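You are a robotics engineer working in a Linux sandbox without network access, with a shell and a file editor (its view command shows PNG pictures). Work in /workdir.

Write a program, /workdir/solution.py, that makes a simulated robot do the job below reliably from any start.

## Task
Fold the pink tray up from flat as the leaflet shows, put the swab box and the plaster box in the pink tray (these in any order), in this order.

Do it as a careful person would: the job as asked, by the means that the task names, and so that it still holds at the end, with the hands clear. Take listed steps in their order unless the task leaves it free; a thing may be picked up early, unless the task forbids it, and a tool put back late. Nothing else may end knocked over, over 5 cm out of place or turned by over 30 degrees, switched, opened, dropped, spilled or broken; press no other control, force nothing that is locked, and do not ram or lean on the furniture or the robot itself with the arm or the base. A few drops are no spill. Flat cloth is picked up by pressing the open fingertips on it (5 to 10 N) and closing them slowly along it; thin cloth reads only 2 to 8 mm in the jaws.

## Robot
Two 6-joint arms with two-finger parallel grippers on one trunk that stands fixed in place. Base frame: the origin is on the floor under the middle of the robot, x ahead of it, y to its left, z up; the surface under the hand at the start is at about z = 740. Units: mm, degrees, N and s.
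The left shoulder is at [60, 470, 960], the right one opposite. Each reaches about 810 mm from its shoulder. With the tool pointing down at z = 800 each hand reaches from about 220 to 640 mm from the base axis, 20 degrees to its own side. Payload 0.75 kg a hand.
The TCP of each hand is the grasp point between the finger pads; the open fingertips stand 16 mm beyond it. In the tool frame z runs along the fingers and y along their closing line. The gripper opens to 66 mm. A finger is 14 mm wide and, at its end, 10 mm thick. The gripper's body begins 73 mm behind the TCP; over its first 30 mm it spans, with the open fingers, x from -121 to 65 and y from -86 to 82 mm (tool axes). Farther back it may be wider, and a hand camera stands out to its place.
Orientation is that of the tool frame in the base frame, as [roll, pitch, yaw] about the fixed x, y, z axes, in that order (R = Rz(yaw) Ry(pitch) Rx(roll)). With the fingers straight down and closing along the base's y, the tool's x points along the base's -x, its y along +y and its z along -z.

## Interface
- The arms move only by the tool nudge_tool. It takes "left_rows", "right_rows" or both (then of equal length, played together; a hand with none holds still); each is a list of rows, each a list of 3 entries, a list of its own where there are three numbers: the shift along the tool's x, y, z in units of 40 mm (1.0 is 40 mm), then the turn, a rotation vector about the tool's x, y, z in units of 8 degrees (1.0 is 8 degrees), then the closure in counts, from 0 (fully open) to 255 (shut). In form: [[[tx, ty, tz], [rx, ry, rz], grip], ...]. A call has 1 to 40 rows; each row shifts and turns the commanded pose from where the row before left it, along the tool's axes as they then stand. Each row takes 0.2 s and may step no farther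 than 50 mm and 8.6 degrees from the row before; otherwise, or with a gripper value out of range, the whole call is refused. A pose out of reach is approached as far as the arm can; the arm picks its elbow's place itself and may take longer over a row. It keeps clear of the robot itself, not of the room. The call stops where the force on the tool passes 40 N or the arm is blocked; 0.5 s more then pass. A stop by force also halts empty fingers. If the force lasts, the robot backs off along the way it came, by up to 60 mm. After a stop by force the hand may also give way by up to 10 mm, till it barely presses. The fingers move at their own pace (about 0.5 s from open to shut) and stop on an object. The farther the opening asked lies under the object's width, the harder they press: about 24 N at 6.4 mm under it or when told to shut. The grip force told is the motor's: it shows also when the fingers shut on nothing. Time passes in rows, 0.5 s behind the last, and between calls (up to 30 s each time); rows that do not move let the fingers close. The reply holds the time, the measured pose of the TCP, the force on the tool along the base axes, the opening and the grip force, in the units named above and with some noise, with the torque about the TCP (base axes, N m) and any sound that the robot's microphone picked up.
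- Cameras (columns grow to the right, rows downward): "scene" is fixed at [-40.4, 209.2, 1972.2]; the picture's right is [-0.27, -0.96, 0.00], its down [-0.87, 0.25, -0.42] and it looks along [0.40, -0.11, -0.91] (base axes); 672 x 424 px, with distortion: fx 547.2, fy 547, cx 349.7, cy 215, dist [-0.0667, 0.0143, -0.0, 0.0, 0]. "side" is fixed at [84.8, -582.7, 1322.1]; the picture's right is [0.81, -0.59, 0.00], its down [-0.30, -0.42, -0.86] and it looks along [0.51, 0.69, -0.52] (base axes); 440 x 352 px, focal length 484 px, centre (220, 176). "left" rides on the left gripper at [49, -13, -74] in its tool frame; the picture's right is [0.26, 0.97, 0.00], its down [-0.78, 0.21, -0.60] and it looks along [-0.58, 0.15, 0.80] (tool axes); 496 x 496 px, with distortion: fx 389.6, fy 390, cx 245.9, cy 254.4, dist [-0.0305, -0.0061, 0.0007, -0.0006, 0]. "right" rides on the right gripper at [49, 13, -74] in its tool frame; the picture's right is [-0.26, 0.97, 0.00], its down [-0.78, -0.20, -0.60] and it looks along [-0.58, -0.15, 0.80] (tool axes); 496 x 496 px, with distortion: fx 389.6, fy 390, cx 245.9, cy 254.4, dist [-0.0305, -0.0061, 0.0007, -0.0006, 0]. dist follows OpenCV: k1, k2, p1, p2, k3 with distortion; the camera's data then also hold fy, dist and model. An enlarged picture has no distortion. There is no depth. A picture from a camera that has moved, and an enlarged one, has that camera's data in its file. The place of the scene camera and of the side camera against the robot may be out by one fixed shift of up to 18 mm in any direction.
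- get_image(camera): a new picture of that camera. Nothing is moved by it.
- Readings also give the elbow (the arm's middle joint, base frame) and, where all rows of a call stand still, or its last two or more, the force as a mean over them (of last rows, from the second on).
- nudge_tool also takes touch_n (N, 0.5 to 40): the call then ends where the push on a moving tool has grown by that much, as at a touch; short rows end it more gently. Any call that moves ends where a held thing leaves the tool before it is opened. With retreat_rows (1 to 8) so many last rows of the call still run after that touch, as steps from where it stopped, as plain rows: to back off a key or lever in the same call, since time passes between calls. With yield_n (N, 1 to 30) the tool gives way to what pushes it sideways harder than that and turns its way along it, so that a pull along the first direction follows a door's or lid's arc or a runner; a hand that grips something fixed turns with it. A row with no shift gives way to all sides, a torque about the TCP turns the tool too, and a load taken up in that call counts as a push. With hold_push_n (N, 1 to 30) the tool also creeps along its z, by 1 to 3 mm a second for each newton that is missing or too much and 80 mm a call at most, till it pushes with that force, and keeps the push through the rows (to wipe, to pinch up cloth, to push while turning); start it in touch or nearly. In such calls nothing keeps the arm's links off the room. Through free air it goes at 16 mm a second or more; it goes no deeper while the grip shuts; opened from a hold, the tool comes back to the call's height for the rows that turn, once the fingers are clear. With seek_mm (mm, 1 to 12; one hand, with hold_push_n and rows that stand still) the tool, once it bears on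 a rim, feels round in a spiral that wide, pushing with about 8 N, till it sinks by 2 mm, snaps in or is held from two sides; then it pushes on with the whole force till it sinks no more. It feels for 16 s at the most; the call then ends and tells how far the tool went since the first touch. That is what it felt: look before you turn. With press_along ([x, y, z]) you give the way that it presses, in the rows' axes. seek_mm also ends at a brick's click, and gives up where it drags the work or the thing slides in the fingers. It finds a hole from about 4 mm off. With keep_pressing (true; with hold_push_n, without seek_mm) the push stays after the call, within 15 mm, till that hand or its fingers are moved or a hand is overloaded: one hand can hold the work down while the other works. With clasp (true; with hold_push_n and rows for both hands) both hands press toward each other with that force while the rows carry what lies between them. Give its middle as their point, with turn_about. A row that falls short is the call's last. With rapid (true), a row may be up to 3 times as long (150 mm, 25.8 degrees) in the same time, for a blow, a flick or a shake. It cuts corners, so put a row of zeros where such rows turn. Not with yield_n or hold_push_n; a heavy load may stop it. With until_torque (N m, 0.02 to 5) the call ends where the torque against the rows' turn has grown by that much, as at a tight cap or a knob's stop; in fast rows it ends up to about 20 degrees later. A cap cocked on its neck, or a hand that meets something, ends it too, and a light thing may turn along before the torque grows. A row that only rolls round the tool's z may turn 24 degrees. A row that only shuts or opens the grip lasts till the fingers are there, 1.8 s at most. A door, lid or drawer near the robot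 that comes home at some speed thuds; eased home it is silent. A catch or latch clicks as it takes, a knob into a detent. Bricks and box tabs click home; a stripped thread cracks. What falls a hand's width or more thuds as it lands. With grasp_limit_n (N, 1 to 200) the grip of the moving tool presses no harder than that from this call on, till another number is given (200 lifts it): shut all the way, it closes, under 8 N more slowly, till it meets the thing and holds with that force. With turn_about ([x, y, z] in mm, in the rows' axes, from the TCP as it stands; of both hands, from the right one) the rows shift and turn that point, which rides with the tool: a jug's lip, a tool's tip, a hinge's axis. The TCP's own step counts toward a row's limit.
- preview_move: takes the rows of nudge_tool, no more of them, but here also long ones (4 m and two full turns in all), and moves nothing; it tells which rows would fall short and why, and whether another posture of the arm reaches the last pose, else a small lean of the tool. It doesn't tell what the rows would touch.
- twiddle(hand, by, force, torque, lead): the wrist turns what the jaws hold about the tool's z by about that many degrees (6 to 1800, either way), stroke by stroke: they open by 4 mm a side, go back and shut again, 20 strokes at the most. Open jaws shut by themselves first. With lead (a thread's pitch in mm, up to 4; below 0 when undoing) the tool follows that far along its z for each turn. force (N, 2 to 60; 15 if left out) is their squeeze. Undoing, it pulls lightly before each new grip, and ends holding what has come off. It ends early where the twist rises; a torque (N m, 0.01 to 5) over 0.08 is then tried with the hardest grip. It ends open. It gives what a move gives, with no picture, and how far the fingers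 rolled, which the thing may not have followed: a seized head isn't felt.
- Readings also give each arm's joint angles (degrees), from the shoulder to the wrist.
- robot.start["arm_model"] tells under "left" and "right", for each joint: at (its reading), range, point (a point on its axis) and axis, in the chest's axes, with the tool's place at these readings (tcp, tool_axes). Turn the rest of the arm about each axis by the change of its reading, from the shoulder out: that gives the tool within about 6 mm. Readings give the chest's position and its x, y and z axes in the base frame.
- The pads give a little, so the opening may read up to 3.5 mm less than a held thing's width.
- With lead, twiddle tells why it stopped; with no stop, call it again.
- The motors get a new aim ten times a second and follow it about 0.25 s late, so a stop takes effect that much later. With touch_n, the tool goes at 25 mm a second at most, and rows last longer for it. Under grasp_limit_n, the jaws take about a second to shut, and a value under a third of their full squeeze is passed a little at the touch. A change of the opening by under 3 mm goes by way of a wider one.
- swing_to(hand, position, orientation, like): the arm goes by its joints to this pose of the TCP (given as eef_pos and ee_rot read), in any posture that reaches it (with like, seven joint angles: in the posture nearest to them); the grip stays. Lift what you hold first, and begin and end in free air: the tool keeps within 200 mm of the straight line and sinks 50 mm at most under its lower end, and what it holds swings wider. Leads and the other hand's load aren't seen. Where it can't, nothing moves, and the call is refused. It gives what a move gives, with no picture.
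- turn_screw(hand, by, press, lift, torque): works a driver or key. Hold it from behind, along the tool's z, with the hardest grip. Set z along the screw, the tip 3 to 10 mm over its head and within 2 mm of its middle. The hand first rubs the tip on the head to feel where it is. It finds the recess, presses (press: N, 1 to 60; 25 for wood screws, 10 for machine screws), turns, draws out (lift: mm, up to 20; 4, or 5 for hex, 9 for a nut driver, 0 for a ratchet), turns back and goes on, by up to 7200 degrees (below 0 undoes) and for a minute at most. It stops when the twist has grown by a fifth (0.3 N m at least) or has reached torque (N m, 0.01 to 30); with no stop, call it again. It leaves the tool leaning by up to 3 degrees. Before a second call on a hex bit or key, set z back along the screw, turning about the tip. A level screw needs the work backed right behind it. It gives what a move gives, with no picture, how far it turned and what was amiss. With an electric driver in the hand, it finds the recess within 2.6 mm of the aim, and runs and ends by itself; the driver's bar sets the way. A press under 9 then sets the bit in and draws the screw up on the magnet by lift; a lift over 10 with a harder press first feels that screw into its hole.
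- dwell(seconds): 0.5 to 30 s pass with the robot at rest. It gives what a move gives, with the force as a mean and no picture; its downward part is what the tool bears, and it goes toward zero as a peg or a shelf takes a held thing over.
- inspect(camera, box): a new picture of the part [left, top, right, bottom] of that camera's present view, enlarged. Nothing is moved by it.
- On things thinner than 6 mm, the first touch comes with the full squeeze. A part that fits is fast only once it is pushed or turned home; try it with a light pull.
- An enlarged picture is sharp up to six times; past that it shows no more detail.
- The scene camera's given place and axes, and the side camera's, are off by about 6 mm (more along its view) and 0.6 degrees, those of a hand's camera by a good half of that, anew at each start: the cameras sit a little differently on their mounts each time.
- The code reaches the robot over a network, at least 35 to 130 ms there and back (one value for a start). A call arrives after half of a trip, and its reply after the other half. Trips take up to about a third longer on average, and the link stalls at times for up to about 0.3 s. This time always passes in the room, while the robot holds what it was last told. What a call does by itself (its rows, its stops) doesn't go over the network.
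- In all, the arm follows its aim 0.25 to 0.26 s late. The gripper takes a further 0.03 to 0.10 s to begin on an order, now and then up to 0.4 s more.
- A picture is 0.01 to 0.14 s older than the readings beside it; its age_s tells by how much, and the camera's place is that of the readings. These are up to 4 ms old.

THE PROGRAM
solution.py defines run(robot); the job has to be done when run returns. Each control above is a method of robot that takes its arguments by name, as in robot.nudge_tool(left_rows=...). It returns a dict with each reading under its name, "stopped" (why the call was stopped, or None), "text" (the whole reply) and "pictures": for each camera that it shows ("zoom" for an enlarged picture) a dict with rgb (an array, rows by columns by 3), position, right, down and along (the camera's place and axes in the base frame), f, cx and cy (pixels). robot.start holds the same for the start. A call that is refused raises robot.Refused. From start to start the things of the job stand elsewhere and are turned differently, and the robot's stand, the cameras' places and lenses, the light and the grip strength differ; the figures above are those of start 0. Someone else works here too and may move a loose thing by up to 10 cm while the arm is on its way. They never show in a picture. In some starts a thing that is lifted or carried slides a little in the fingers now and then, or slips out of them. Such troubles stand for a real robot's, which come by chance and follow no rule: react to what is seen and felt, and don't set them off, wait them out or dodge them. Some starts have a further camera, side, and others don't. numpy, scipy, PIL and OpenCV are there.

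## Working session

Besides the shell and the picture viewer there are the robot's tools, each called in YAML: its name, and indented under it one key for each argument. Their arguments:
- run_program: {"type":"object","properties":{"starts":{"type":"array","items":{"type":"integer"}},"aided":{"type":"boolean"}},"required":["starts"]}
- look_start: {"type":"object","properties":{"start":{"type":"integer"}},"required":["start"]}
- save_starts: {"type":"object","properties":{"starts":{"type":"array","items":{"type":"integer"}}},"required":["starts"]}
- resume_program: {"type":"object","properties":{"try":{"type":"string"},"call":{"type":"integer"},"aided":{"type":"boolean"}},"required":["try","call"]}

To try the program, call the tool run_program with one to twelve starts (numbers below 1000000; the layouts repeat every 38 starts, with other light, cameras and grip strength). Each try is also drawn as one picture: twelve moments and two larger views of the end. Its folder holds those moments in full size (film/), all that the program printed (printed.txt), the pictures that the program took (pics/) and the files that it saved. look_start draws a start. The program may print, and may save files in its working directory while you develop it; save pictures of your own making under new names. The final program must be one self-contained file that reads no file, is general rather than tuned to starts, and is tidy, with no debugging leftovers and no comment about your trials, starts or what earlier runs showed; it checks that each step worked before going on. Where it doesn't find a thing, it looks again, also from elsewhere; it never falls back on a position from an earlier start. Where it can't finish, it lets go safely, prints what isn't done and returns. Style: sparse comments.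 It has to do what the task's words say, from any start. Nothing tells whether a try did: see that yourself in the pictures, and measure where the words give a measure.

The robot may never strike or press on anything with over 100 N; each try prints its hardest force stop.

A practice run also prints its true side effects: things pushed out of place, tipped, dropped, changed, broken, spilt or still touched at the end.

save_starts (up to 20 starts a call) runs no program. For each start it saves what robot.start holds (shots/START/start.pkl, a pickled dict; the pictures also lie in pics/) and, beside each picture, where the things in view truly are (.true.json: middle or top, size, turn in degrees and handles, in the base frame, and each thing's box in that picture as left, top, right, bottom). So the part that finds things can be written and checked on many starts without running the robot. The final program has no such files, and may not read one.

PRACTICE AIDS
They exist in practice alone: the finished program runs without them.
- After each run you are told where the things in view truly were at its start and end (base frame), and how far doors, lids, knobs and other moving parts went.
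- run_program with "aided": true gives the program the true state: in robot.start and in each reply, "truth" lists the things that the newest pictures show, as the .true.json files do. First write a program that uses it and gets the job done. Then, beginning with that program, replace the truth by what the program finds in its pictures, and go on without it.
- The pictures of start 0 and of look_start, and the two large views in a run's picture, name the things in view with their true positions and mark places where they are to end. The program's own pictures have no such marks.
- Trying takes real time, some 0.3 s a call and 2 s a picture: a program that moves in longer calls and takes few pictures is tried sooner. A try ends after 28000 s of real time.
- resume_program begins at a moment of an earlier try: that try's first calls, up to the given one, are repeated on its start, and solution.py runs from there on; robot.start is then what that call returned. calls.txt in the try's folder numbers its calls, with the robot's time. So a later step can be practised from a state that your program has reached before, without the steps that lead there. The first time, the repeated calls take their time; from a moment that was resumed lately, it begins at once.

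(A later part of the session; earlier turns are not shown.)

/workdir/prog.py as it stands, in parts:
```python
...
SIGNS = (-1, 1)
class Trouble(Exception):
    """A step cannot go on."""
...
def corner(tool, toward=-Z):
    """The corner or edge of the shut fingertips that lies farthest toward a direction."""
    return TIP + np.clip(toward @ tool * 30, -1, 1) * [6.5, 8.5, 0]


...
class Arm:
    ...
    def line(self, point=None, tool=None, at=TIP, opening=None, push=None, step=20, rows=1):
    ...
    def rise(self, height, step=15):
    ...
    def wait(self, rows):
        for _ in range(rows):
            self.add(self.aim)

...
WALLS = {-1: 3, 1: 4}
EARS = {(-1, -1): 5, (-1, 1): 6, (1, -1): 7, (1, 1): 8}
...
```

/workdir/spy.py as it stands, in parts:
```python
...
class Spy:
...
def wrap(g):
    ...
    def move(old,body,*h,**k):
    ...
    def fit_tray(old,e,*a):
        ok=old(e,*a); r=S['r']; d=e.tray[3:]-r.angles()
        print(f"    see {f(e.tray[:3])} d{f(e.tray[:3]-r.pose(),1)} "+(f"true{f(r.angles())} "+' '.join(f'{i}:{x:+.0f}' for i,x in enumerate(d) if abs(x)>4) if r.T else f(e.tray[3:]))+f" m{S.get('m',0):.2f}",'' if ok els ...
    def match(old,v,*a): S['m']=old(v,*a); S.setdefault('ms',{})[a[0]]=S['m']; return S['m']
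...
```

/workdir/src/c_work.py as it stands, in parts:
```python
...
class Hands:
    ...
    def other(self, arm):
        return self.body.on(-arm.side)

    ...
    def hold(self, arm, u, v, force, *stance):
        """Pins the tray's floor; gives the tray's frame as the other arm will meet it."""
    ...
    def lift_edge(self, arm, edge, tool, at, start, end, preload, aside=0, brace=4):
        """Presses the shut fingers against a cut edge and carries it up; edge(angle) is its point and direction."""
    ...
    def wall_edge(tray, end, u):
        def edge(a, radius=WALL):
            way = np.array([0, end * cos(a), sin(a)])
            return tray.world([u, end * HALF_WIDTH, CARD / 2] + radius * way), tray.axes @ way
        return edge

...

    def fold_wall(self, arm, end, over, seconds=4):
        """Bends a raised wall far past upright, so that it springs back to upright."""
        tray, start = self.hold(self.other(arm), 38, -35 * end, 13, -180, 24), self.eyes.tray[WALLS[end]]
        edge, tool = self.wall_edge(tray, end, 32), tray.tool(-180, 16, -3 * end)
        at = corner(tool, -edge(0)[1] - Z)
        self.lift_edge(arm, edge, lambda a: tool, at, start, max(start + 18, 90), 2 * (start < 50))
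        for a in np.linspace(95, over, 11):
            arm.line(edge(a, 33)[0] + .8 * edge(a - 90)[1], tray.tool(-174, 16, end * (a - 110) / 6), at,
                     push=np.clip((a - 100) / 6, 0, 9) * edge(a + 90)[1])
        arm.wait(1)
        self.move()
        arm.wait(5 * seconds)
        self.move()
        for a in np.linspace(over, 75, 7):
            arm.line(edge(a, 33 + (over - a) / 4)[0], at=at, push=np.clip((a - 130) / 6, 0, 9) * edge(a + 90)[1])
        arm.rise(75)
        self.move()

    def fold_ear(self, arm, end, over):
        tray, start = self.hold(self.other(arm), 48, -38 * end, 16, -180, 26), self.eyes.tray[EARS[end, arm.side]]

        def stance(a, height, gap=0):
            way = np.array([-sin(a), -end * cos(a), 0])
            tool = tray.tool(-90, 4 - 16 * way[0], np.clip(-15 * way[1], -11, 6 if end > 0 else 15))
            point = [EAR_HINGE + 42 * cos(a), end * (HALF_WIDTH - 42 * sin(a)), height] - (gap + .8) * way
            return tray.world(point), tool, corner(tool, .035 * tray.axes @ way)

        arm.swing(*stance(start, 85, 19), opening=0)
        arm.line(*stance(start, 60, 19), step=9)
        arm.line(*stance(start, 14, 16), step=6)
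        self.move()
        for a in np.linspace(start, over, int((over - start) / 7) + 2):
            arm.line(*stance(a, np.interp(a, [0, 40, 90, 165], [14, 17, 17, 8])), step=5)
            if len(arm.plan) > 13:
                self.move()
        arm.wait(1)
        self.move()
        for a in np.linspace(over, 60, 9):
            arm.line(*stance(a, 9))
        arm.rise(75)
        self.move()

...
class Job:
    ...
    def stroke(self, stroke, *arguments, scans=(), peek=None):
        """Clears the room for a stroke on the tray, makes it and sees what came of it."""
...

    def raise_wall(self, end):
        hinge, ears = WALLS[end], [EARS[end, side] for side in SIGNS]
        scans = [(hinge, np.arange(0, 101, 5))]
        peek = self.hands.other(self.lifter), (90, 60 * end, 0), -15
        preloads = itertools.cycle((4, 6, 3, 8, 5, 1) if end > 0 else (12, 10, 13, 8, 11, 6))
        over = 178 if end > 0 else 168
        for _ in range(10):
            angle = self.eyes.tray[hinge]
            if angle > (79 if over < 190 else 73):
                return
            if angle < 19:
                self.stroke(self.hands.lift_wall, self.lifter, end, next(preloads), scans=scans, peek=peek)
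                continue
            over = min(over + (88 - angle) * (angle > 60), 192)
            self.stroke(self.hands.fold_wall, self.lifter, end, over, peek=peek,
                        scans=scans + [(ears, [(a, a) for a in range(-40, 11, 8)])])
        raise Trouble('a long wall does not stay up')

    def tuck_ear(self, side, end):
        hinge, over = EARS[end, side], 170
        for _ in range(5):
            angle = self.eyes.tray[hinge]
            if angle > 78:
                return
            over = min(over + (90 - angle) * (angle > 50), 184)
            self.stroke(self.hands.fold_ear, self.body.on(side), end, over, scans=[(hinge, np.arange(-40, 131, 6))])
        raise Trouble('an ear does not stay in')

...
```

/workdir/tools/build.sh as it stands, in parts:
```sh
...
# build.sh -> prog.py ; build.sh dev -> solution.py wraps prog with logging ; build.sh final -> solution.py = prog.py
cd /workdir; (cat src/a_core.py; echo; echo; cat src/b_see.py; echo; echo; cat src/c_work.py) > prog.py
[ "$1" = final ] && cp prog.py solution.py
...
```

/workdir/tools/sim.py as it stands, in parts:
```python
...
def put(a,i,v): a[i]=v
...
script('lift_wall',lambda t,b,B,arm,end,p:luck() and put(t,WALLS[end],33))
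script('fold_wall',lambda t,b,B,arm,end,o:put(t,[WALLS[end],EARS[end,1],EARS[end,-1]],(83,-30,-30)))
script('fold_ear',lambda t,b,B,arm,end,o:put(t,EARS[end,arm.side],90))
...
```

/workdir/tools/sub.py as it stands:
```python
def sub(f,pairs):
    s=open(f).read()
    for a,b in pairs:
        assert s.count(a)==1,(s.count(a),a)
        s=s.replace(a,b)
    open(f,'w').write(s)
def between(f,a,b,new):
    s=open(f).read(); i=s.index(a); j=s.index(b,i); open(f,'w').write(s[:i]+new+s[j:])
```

```bash
cd /workdir; for n in 3 9; do grep -E -A1 'fold_wall|lift_wall' runs/061_start$n/log.txt | grep -v '^--' | cut -c1-150; grep -E 'fold_wall:' runs/061_start$n/calls.log | cut -c1-150; done
```

```text
84-92 t180 lift_wall left -1 12  FW^65
    see [376 60 -93] d[-13.0 19.5 -0.9] true[30 0 0 0 0 0 0 0 0 0 0 0]  m0.99 
96-104 t223 fold_wall left -1 168 3  FW^162 LFE^0 RFE^0
    see [379 64 -93] d[-13.0 19.2 -0.7] true[92 0 -39 -39 0 0 0 0 0 0 0 0]  m0.98 
106-114 t260 fold_wall left -1 168 3  FW^164 LFE^-39 RFE^-39
    see [382 65 -93] d[-12.9 19.2 -0.9] true[97 0 -44 -44 0 0 0 0 0 0 0 0]  m0.98 
116-123 t294 fold_wall left -1 168 0  FW^164 LFE^-44 RFE^-44
    see [384 64 -93] d[-12.8 19.9 -0.8] true[97 0 -44 -44 0 0 0 0 0 0 0 0]  m0.98 
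125-133 t330 lift_wall left 1 4  BW^69
    see [386 65 -91] d[-11.9 19.1 -0.5] true[97 33 -44 -44 0 0 0 0 0 1 0 -0]  m0.98 
137-145 t379 fold_wall left 1 178 8  BW^163 LBE^0 RBE^0
    see [388 68 -91] d[-13.2 19.3 -0.9] true[97 97 -44 -44 -44 -44 0 0 0 0 0 -0] 4:+55 5:+59 m0.97 
fold_wall: a move was cut short (stopped in row 11 (left hand): the force on the tool passed its limit at 40 N (the readings are from after the stop);
147-157 t424 fold_wall left 1 178 0 FAILED BW^135
    see [392 68 -94] d[-13.4 19.2 -0.2] true[96 97 -44 -44 -44 -44 0 0 0 1 0 -0] 4:+53 5:+70 m0.96 
161-171 t463 fold_wall left 1 178 8  BW^162 LBE^-44 RBE^-44
    see [390 71 -95] d[-12.3 19.1 -0.6] true[89 97 -44 -44 -44 -44 0 0 0 1 -0 -0]  m0.98 
102 fold_wall:919 l[-28 -38 15] e[1 -1 6] F[3 6 -17] w0 | [392 45 -92] [154 0 -40 -40 0 0 0 0 0 0 0 0]
103 fold_wall:921 l[-28 -37 12] e[0 -0 3] F[0 1 -15] w0 | [392 45 -92] [162 0 -74 -74 0 0 0 0 0 0 0 0]
104 fold_wall:925 l[-31 -85 72] e[-2 -1 -3] F[1 1 2] w0 | [392 45 -92] [92 0 -39 -39 0 0 0 0 0 0 0 0]
112 fold_wall:919 l[-31 -34 11] e[-2 3 3] F[8 6 -21] w0 | [395 47 -92] [164 0 -74 -74 0 0 0 0 0 0 0 0]
113 fold_wall:921 l[-31 -34 11] e[-2 3 3] F[6 5 -20] w0 | [395 47 -92] [164 0 -80 -80 0 0 0 0 0 0 0 0]
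114 fold_wall:925 l[-29 -83 74] e[0 0 -1] F[-1 -1 3] w0 | [395 47 -92] [97 0 -44 -44 0 0 0 0 0 0 0 0]
122 fold_wall:919 l[-31 -34 12] e[-2 3 3] F[7 5 -22] w0 | [397 47 -92] [164 0 -75 -75 0 0 0 0 0 0 0 0]
123 fold_wall:925 l[-31 -84 71] e[-2 -0 -4] F[1 0 3] w0 | [397 47 -92] [97 0 -44 -44 0 0 0 0 0 0 0 0]
143 fold_wall:919 l[-29 43 16] e[-2 6 13] F[8 6 -20] w0 | [400 50 -91] [97 152 -44 -44 -32 -32 0 0 0 0 0 -0]
144 fold_wall:921 l[-29 41 12] e[-2 4 8] F[4 3 -18] w0 | [400 50 -91] [97 163 -44 -44 -79 -79 0 0 0 0 0 -0]
145 fold_wall:925 l[-27 84 73] e[0 -2 -2] F[-1 -2 2] w0 | [400 50 -91] [97 97 -44 -44 -44 -44 0 0 0 0 0 -0]
154 fold_wall:919 l[-24 43 37] e[-2 10 14] F[-4 -4 0] w0 | [405 49 -93] [96 135 -44 -44 -44 -44 0 0 0 1 0 -0]
169 fold_wall:919 l[-24 34 15] e[3 -3 12] F[4 7 -10] w0 | [404 52 -95] [89 162 -44 -44 -72 -72 0 0 0 0 -0 -0]
170 fold_wall:921 l[-23 35 15] e[4 -2 11] F[1 5 -9] w0 | [404 52 -95] [89 162 -44 -44 -76 -76 0 0 0 0 -0 -0]
171 fold_wall:925 l[-30 86 86] e[-3 1 11] F[2 4 1] w0 | [403 52 -94] [89 97 -44 -44 -44 -44 0 0 0 1 -0 -0]
97-105 t220 lift_wall right -1 12  FW^64
    see [399 -77 -88] d[17.5 8.2 -0.3] true[29 0 0 -0 -0 0 0 0 -0 0 0 0]  m0.99 
109-116 t260 fold_wall right -1 168 0  FW^158 LFE^0 RFE^-0
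    see [401 -79 -87] d[17.6 8.5 -0.2] true[83 0 -34 -34 0 0 0 0 -0 0 0 -0]  m0.98 
118-125 t295 fold_wall right -1 168 0  FW^164 LFE^-34 RFE^-34
    see [402 -81 -87] d[17.7 7.8 -0.1] true[89 0 -37 -37 0 0 0 0 -0 0 0 -0]  m0.98 
127-136 t343 fold_wall right -1 168 12  FW^164 LFE^-37 RFE^-37
    see [404 -83 -87] d[17.8 7.9 -0.3] true[98 0 -47 -47 0 0 0 0 -0 0 0 -0]  m0.98 
138-146 t379 lift_wall right 1 4  BW^70
    see [406 -85 -87] d[17.2 8.1 -0.0] true[98 33 -47 -47 0 0 0 0 -0 0 0 -0]  m0.98 
150-160 t442 fold_wall right 1 178 20  BW^164 LBE^0 RBE^0
    see [409 -87 -87] d[16.9 7.7 -0.0] true[98 98 -47 -47 -46 -46 0 0 -0 0 0 -0] 4:+70 5:+67 m0.97 
fold_wall: a move was cut short (stopped in row 11 (right hand): the force on the tool passed its limit at 40 N (the readings are from after the stop)
162-172 t487 fold_wall right 1 178 0 FAILED BW^100
    see [411 -90 -86] d[17.1 7.9 -0.2] true[97 98 -47 -47 -46 -42 0 0 -0 0 0 -0]  m0.98 
fold_wall: a move was cut short (stopped in row 11 (right hand): the force on the tool passed its limit at 40 N (the readings are from after the stop)
176-186 t525 fold_wall right 1 178 0 FAILED BW^102
    see [411 -90 -85] d[16.3 7.8 0.2] true[97 98 -47 -47 -46 -41 0 0 -0 0 -0 -0]  m0.97 
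115 fold_wall:919 r[30 -38 13] e[1 -2 5] F[-12 10 -24] w0 | [383 -88 -87] [158 0 -49 -49 0 0 0 0 -0 0 0 -0]
116 fold_wall:925 r[29 -83 73] e[-0 1 -2] F[2 -1 2] w0 | [383 -88 -87] [83 0 -34 -34 0 0 0 0 -0 0 0 -0]
124 fold_wall:919 r[30 -39 11] e[1 -2 2] F[-9 9 -25] w0 | [385 -90 -87] [164 0 -74 -74 0 0 0 0 -0 0 0 -0]
125 fold_wall:925 r[29 -83 73] e[-0 0 -2] F[0 -2 3] w0 | [385 -90 -87] [89 0 -37 -37 0 0 0 0 -0 0 0 -0]
133 fold_wall:919 r[29 -39 11] e[1 -2 2] F[-8 9 -23] w0 | [386 -93 -87] [164 0 -74 -74 0 0 0 0 -0 0 0 -0]
135 fold_wall:921 r[29 -38 10] e[0 -2 2] F[-7 7 -22] w0 | [386 -93 -87] [164 0 -82 -82 0 0 0 0 -0 0 0 -0]
136 fold_wall:925 r[30 -84 72] e[1 -1 -3] F[1 -1 2] w0 | [386 -93 -87] [98 0 -47 -47 0 0 0 0 -0 0 0 -0]
156 fold_wall:919 r[29 42 18] e[2 5 14] F[-9 6 -22] w0 | [391 -97 -87] [98 152 -47 -47 -32 -32 0 0 -0 0 0 -0]
159 fold_wall:921 r[28 42 12] e[1 4 9] F[-4 2 -17] w0 | [391 -96 -87] [98 164 -47 -47 -80 -80 0 0 -0 0 0 -0]
160 fold_wall:925 r[29 84 74] e[1 -1 -1] F[-1 2 2] w0 | [391 -96 -87] [98 98 -47 -47 -46 -46 0 0 -0 0 0 -0]
169 fold_wall:919 r[26 54 52] e[-0 0 0] F[2 -3 -5] w0 | [395 -99 -86] [97 100 -47 -47 -46 -42 0 0 -0 0 0 -0]
183 fold_wall:919 r[25 53 51] e[-0 0 0] F[1 -2 -6] w0 | [395 -100 -85] [97 102 -47 -47 -46 -41 0 0 -0 0 -0 -0]
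```

```bash
cd /workdir
ls runs/061_start9/pics | tail -22; cat tools/like.py
```

```text
181_left.json
181_left.png
183_zoom.json
183_zoom.png
198_zoom.json
198_zoom.png
210_zoom.json
210_zoom.png
211_scene.json
211_scene.png
212_zoom.json
212_zoom.png
213_zoom.json
213_zoom.png
225_zoom.json
225_zoom.png
226_scene.json
226_scene.png
227_zoom.json
227_zoom.png
228_zoom.json
228_zoom.png
"""like.py out.png pic.png.. : picture and like maps"""
import sys,json,numpy as np,cv2
sys.path.insert(0,'/workdir'); import prog
from PIL import Image
def load(p):
    d=json.load(open(p[:-4]+'.json')); d['rgb']=np.array(Image.open(p).convert('RGB')); return d
if __name__=='__main__':
    rows=[]
    for p in sys.argv[2:]:
        v=prog.View(load(p),[]); L=v.like
        m=np.stack([L['plaster box'],L['tray'],L['swab box']],2).clip(0,1)*255
        im=np.hstack([v.image,m]).clip(0,255).astype(np.uint8); rows.append(cv2.resize(im,(720,int(720*im.shape[0]/im.shape[1]))))
    Image.fromarray(np.vstack(rows)).save(sys.argv[1])
```

View /workdir/runs/061_start9/pics/198_zoom.png

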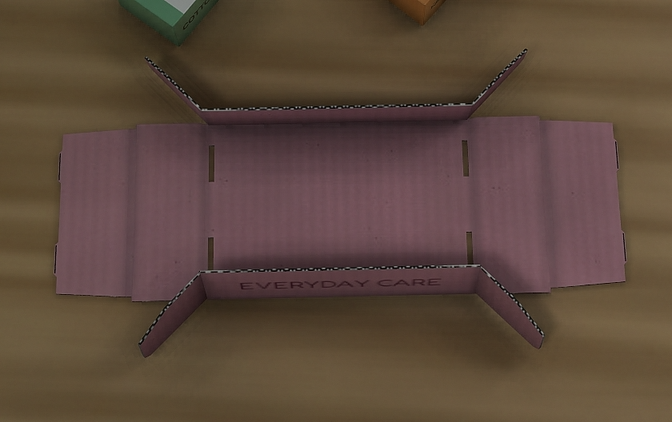

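```bash
cd /workdir && grep -n -B6 -A8 'do not feel' runs/060_start2/log.txt | cut -c1-200 | head -40; grep -E 'slide_box|press|hover|from_hand' runs/060_start2/calls.log | head -24 | cut -c1-230
```

```text
3-  cal left 3 off[1.6 -0.2 -0.4 0.6 -0.9 -2.9] sag[-0.00 0.02 0.03 0.22] bp[-16.7 4.3 -1.1] mp[1.0 1.7 -0.2]
4-    see [366 89 -122] d[-4.9 16.0 -0.4] true[0 -0 0 0 0 0 0 0 0 0 0 0]  m1.00 
5-  cal right 3 off[0.2 -0.3 0.0 0.6 1.4 0.5] sag[-0.02 0.05 0.07 0.26] bp[2.3 13.1 1.7] mp[1.1 -1.0 -2.6]
6-    boxes [523 -13 -7 54 86 36] m0.97 d[-0 -1 1] z758 t0 [530 -193 -14 54 86 36] m0.94 d[-1 -1 -1] z758 t0
7-bench [375 -11 -90] right shift [-3 -2 10]
8-    hover d[1.6 4.5 -1.6] m1.00
9:slide_box: the fingers do not feel what they should press on
10-23-30 t68 slide_box swab box right  [563 -43 -7 54 86 36] 0 FAILED 
11-    see [366 89 -122] d[-5.0 16.0 -0.3] true[0 -0 0 0 0 0 0 0 0 0 0 0]  m1.00 
12-    boxes [468 -64 -17 54 86 36] m0.97 d[-1 -1 -1] z758 t0 [530 -193 -14 54 86 36] m0.94 d[-1 -1 -1] z758 t0
13-    hover d[2.1 2.7 -0.5] m0.99
14-34-59 t112 slide_box swab box right  [558 -84 -17 54 86 36] 1  
15-    see [366 89 -122] d[-4.2 16.7 -0.0] true[0 0 0 -0 0 0 0 -0 -0 0 -0 -0]  m1.00 
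16-    boxes [556 -85 -21 54 86 36] m0.96 d[-2 -2 0] z758 t0 [530 -193 -13 54 86 36] m0.95 d[-2 -1 -0] z758 t0
17-64-93 t156 drag [375 -11 -90]  
5 from_hand:617 l[-139 -91 126] e[-1 -3 -2] F[0 3 1] w66 | [371 73 -122] [0 -0 0 0 0 0 0 0 0 0 0 0]
7 from_hand:617 l[-53 -92 124] e[-0 1 -1] F[-1 -5 1] w66 | [371 73 -122] [0 -0 0 0 0 0 0 0 0 0 0 0]
9 from_hand:617 l[-55 36 144] e[-0 -1 -4] F[1 6 -0] w66 | [371 73 -122] [0 -0 0 0 0 0 0 0 0 0 0 0]
13 from_hand:617 r[176 33 125] e[2 3 -3] F[-4 0 -0] w66 | [371 73 -122] [0 -0 0 0 0 0 0 0 0 0 0 0]
15 from_hand:617 r[113 -6 121] e[-1 1 -4] F[-4 1 0] w66 | [371 73 -122] [0 -0 0 0 0 0 0 0 0 0 0 0]
17 from_hand:617 r[47 -23 144] e[2 1 -5] F[-7 0 1] w66 | [371 73 -122] [0 -0 0 0 0 0 0 0 0 0 0 0]
24 from_hand:617 r[20 182 88] e[0 -1 -5] F[1 -1 -1] w66 | [371 73 -122] [0 -0 0 0 0 0 0 0 0 0 0 0] [528 -28 758 172 0] [536 -208 758 167 0]
26 slide_box:1101 r[-5 180 38] e[2 0 -5] F[-0 1 -0] w0 | [371 73 -122] [0 -0 0 0 0 0 0 0 0 0 0 0] [478 -76 758 164 0] [536 -208 758 167 0]
27 press:812 r[-1 177 22] e[6 -2 -16] F[-3 0 -0] w0 | [371 73 -122] [0 -0 0 0 0 0 0 0 0 0 0 0] [478 -76 758 164 0] [536 -208 758 167 0]
28 press:812 r[-1 177 10] e[6 -3 -12] F[-6 1 -5] w0 | [371 73 -122] [0 -0 0 0 0 0 0 0 0 0 0 0] [478 -76 759 164 1] [536 -208 758 167 0]
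36 from_hand:617 r[85 167 94] e[0 1 -1] F[0 -0 -2] w66 | [371 72 -122] [0 0 0 0 0 0 0 -0 -0 0 -0 -0] [474 -79 758 164 0] [536 -208 758 167 0]
38 slide_box:1101 r[65 159 42] e[0 1 -1] F[0 -1 -3] w0 | [371 72 -122] [0 0 0 -0 0 0 0 -0 -0 0 -0 -0] [474 -79 758 164 0] [536 -208 758 167 0]
39 press:812 r[65 159 41] e[-0 1 -0] F[-2 0 -13] w0 | [371 72 -122] [0 0 0 -0 0 0 0 -0 -0 0 -0 -0] [474 -79 758 164 0] [536 -208 758 167 0]
66 press:812 l[-92 9 7] e[-1 -0 -3] F[-1 -3 -10] w0 r[85 3 8] e[0 2 -1] F[3 -1 -10] w0 | [370 73 -122] [0 0 0 0 0 0 0 0 -0 0 0 0]
67 press:812 l[-92 9 6] e[-1 -0 0] F[2 2 -14] w0 r[85 3 8] e[0 2 0] F[-1 -1 -13] w0 | [370 73 -122] [0 0 0 0 0 0 0 0 -0 0 0 0]
101 press:812 l[-89 7 6] e[-1 0 -2] F[-1 -1 -9] w0 r[88 6 8] e[1 0 -2] F[1 -1 -11] w0 | [377 -14 -95] [0 0 0 0 0 0 0 0 0 0 1 0]
102 press:812 l[-89 8 6] e[-1 1 0] F[3 2 -15] w0 r[88 6 8] e[2 1 0] F[-4 1 -15] w0 | [377 -14 -95] [0 0 0 0 0 0 0 0 0 0 1 0]
116 from_hand:617 l[-72 -28 146] e[-2 2 -4] F[6 5 1] w65 | [381 -27 -91] [0 0 0 0 0 0 0 0 0 -0 1 0]
118 from_hand:617 l[-70 -20 113] e[-0 0 -7] F[-4 -3 1] w65 | [381 -27 -91] [0 0 0 0 0 0 0 0 0 -0 1 0]
120 from_hand:617 l[-89 -19 127] e[1 1 -3] F[-4 -3 0] w65 | [381 -27 -91] [0 0 0 0 0 0 0 0 0 -0 1 0]
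122 from_hand:617 l[-61 -49 129] e[-1 1 -1] F[4 3 -0] w65 | [381 -27 -91] [0 0 0 0 0 0 0 0 0 -0 1 0]
124 from_hand:617 l[-59 -39 109] e[1 1 -1] F[-3 -3 1] w65 | [381 -27 -91] [0 0 0 0 0 0 0 0 0 -0 1 0]
126 from_hand:617 l[-71 20 120] e[-1 -0 0] F[4 4 0] w65 | [381 -27 -91] [0 0 0 0 0 0 0 0 0 -0 1 0]
129 from_hand:617 l[-112 29 119] e[-2 -1 -1] F[-4 -3 -0] w65 | [381 -27 -91] [0 0 0 0 0 0 0 0 0 -0 1 0]
```

```bash
cd /workdir && python3 - <<'E'
import sys; sys.path.insert(0,'tools')
from sub import *
f='src/c_work.py'
between(f,"    def fold_wall(","    def fold_ear(",'''    def fold_wall(self, arm, end):
        """Bends a raised wall far past upright and holds it there just long enough to spring back to upright."""
        tray, start = self.hold(self.other(arm), 38, -35 * end, 13, -180, 24), self.eyes.tray[WALLS[end]]
        over, rest = (178, 10) if end > 0 else (168, 7)
        edge, tool = self.wall_edge(tray, end, 32), tray.tool(-180, 16, -3 * end)
        at = corner(tool, -edge(0)[1] - Z)
        self.lift_edge(arm, edge, lambda a: tool, at, start, max(start + 18, 90), 2 * (start < 50))
        for a in np.linspace(95, over, 11):
            arm.line(edge(a, 33)[0] + .8 * edge(a - 90)[1], tray.tool(-174, 16, end * (a - 110) / 6), at,
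                     push=np.clip((a - 100) / 6, 0, 9) * edge(a + 90)[1])
        arm.wait(rest if start < 72 else 1)
        self.move()
        for a in np.linspace(over, 75, 7):
            arm.line(edge(a, 33 + (over - a) / 4)[0], at=at, push=np.clip((a - 130) / 6, 0, 9) * edge(a + 90)[1])
        arm.rise(75)
        self.move()

''')
between(f,"    def raise_wall(","    def tuck_ear(",'''    def raise_wall(self, end):
        hinge, ears = WALLS[end], [EARS[end, side] for side in SIGNS]
        scans = [(hinge, np.arange(0, 101, 5))]
        peek = self.hands.other(self.lifter), (90, 60 * end, 0), -15
        preloads = itertools.cycle((4, 6, 3, 8, 5, 1) if end > 0 else (12, 10, 13, 8, 11, 6))
        for _ in range(10):
            if self.eyes.tray[hinge] < 19:
                self.stroke(self.hands.lift_wall, self.lifter, end, next(preloads), scans=scans, peek=peek)
                continue
            self.stroke(self.hands.fold_wall, self.lifter, end, peek=peek,
                        scans=scans + [(ears, [(a, a) for a in range(-48, 1, 4)])])
            if self.eyes.tray[hinge] > 82:
                return
        raise Trouble('a long wall does not stay up')

''')
sub('spy.py',[("""if abs(x)>4)""","""if abs(x)>(4 if i>1 else 1.5))""")])
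sub('tools/sim.py',[("lambda t,b,B,arm,end,o:put(t,[WALLS[end],EARS[end,1],EARS[end,-1]],(83,-30,-30))","lambda t,b,B,arm,end:put(t,[WALLS[end],EARS[end,1],EARS[end,-1]],(87,-36,-36))")])
E
tools/build.sh dev; cp -r src state/src_062; python3 tools/sim.py 9 2>&1 | tail -3
```

```text
9 | bench [394 -87 -90] right shift [4 1 -15] | END calls 414 t1032 real 123 cpu 115 clicks 4 | slides 1 drags 1 | tray 8 pack
```

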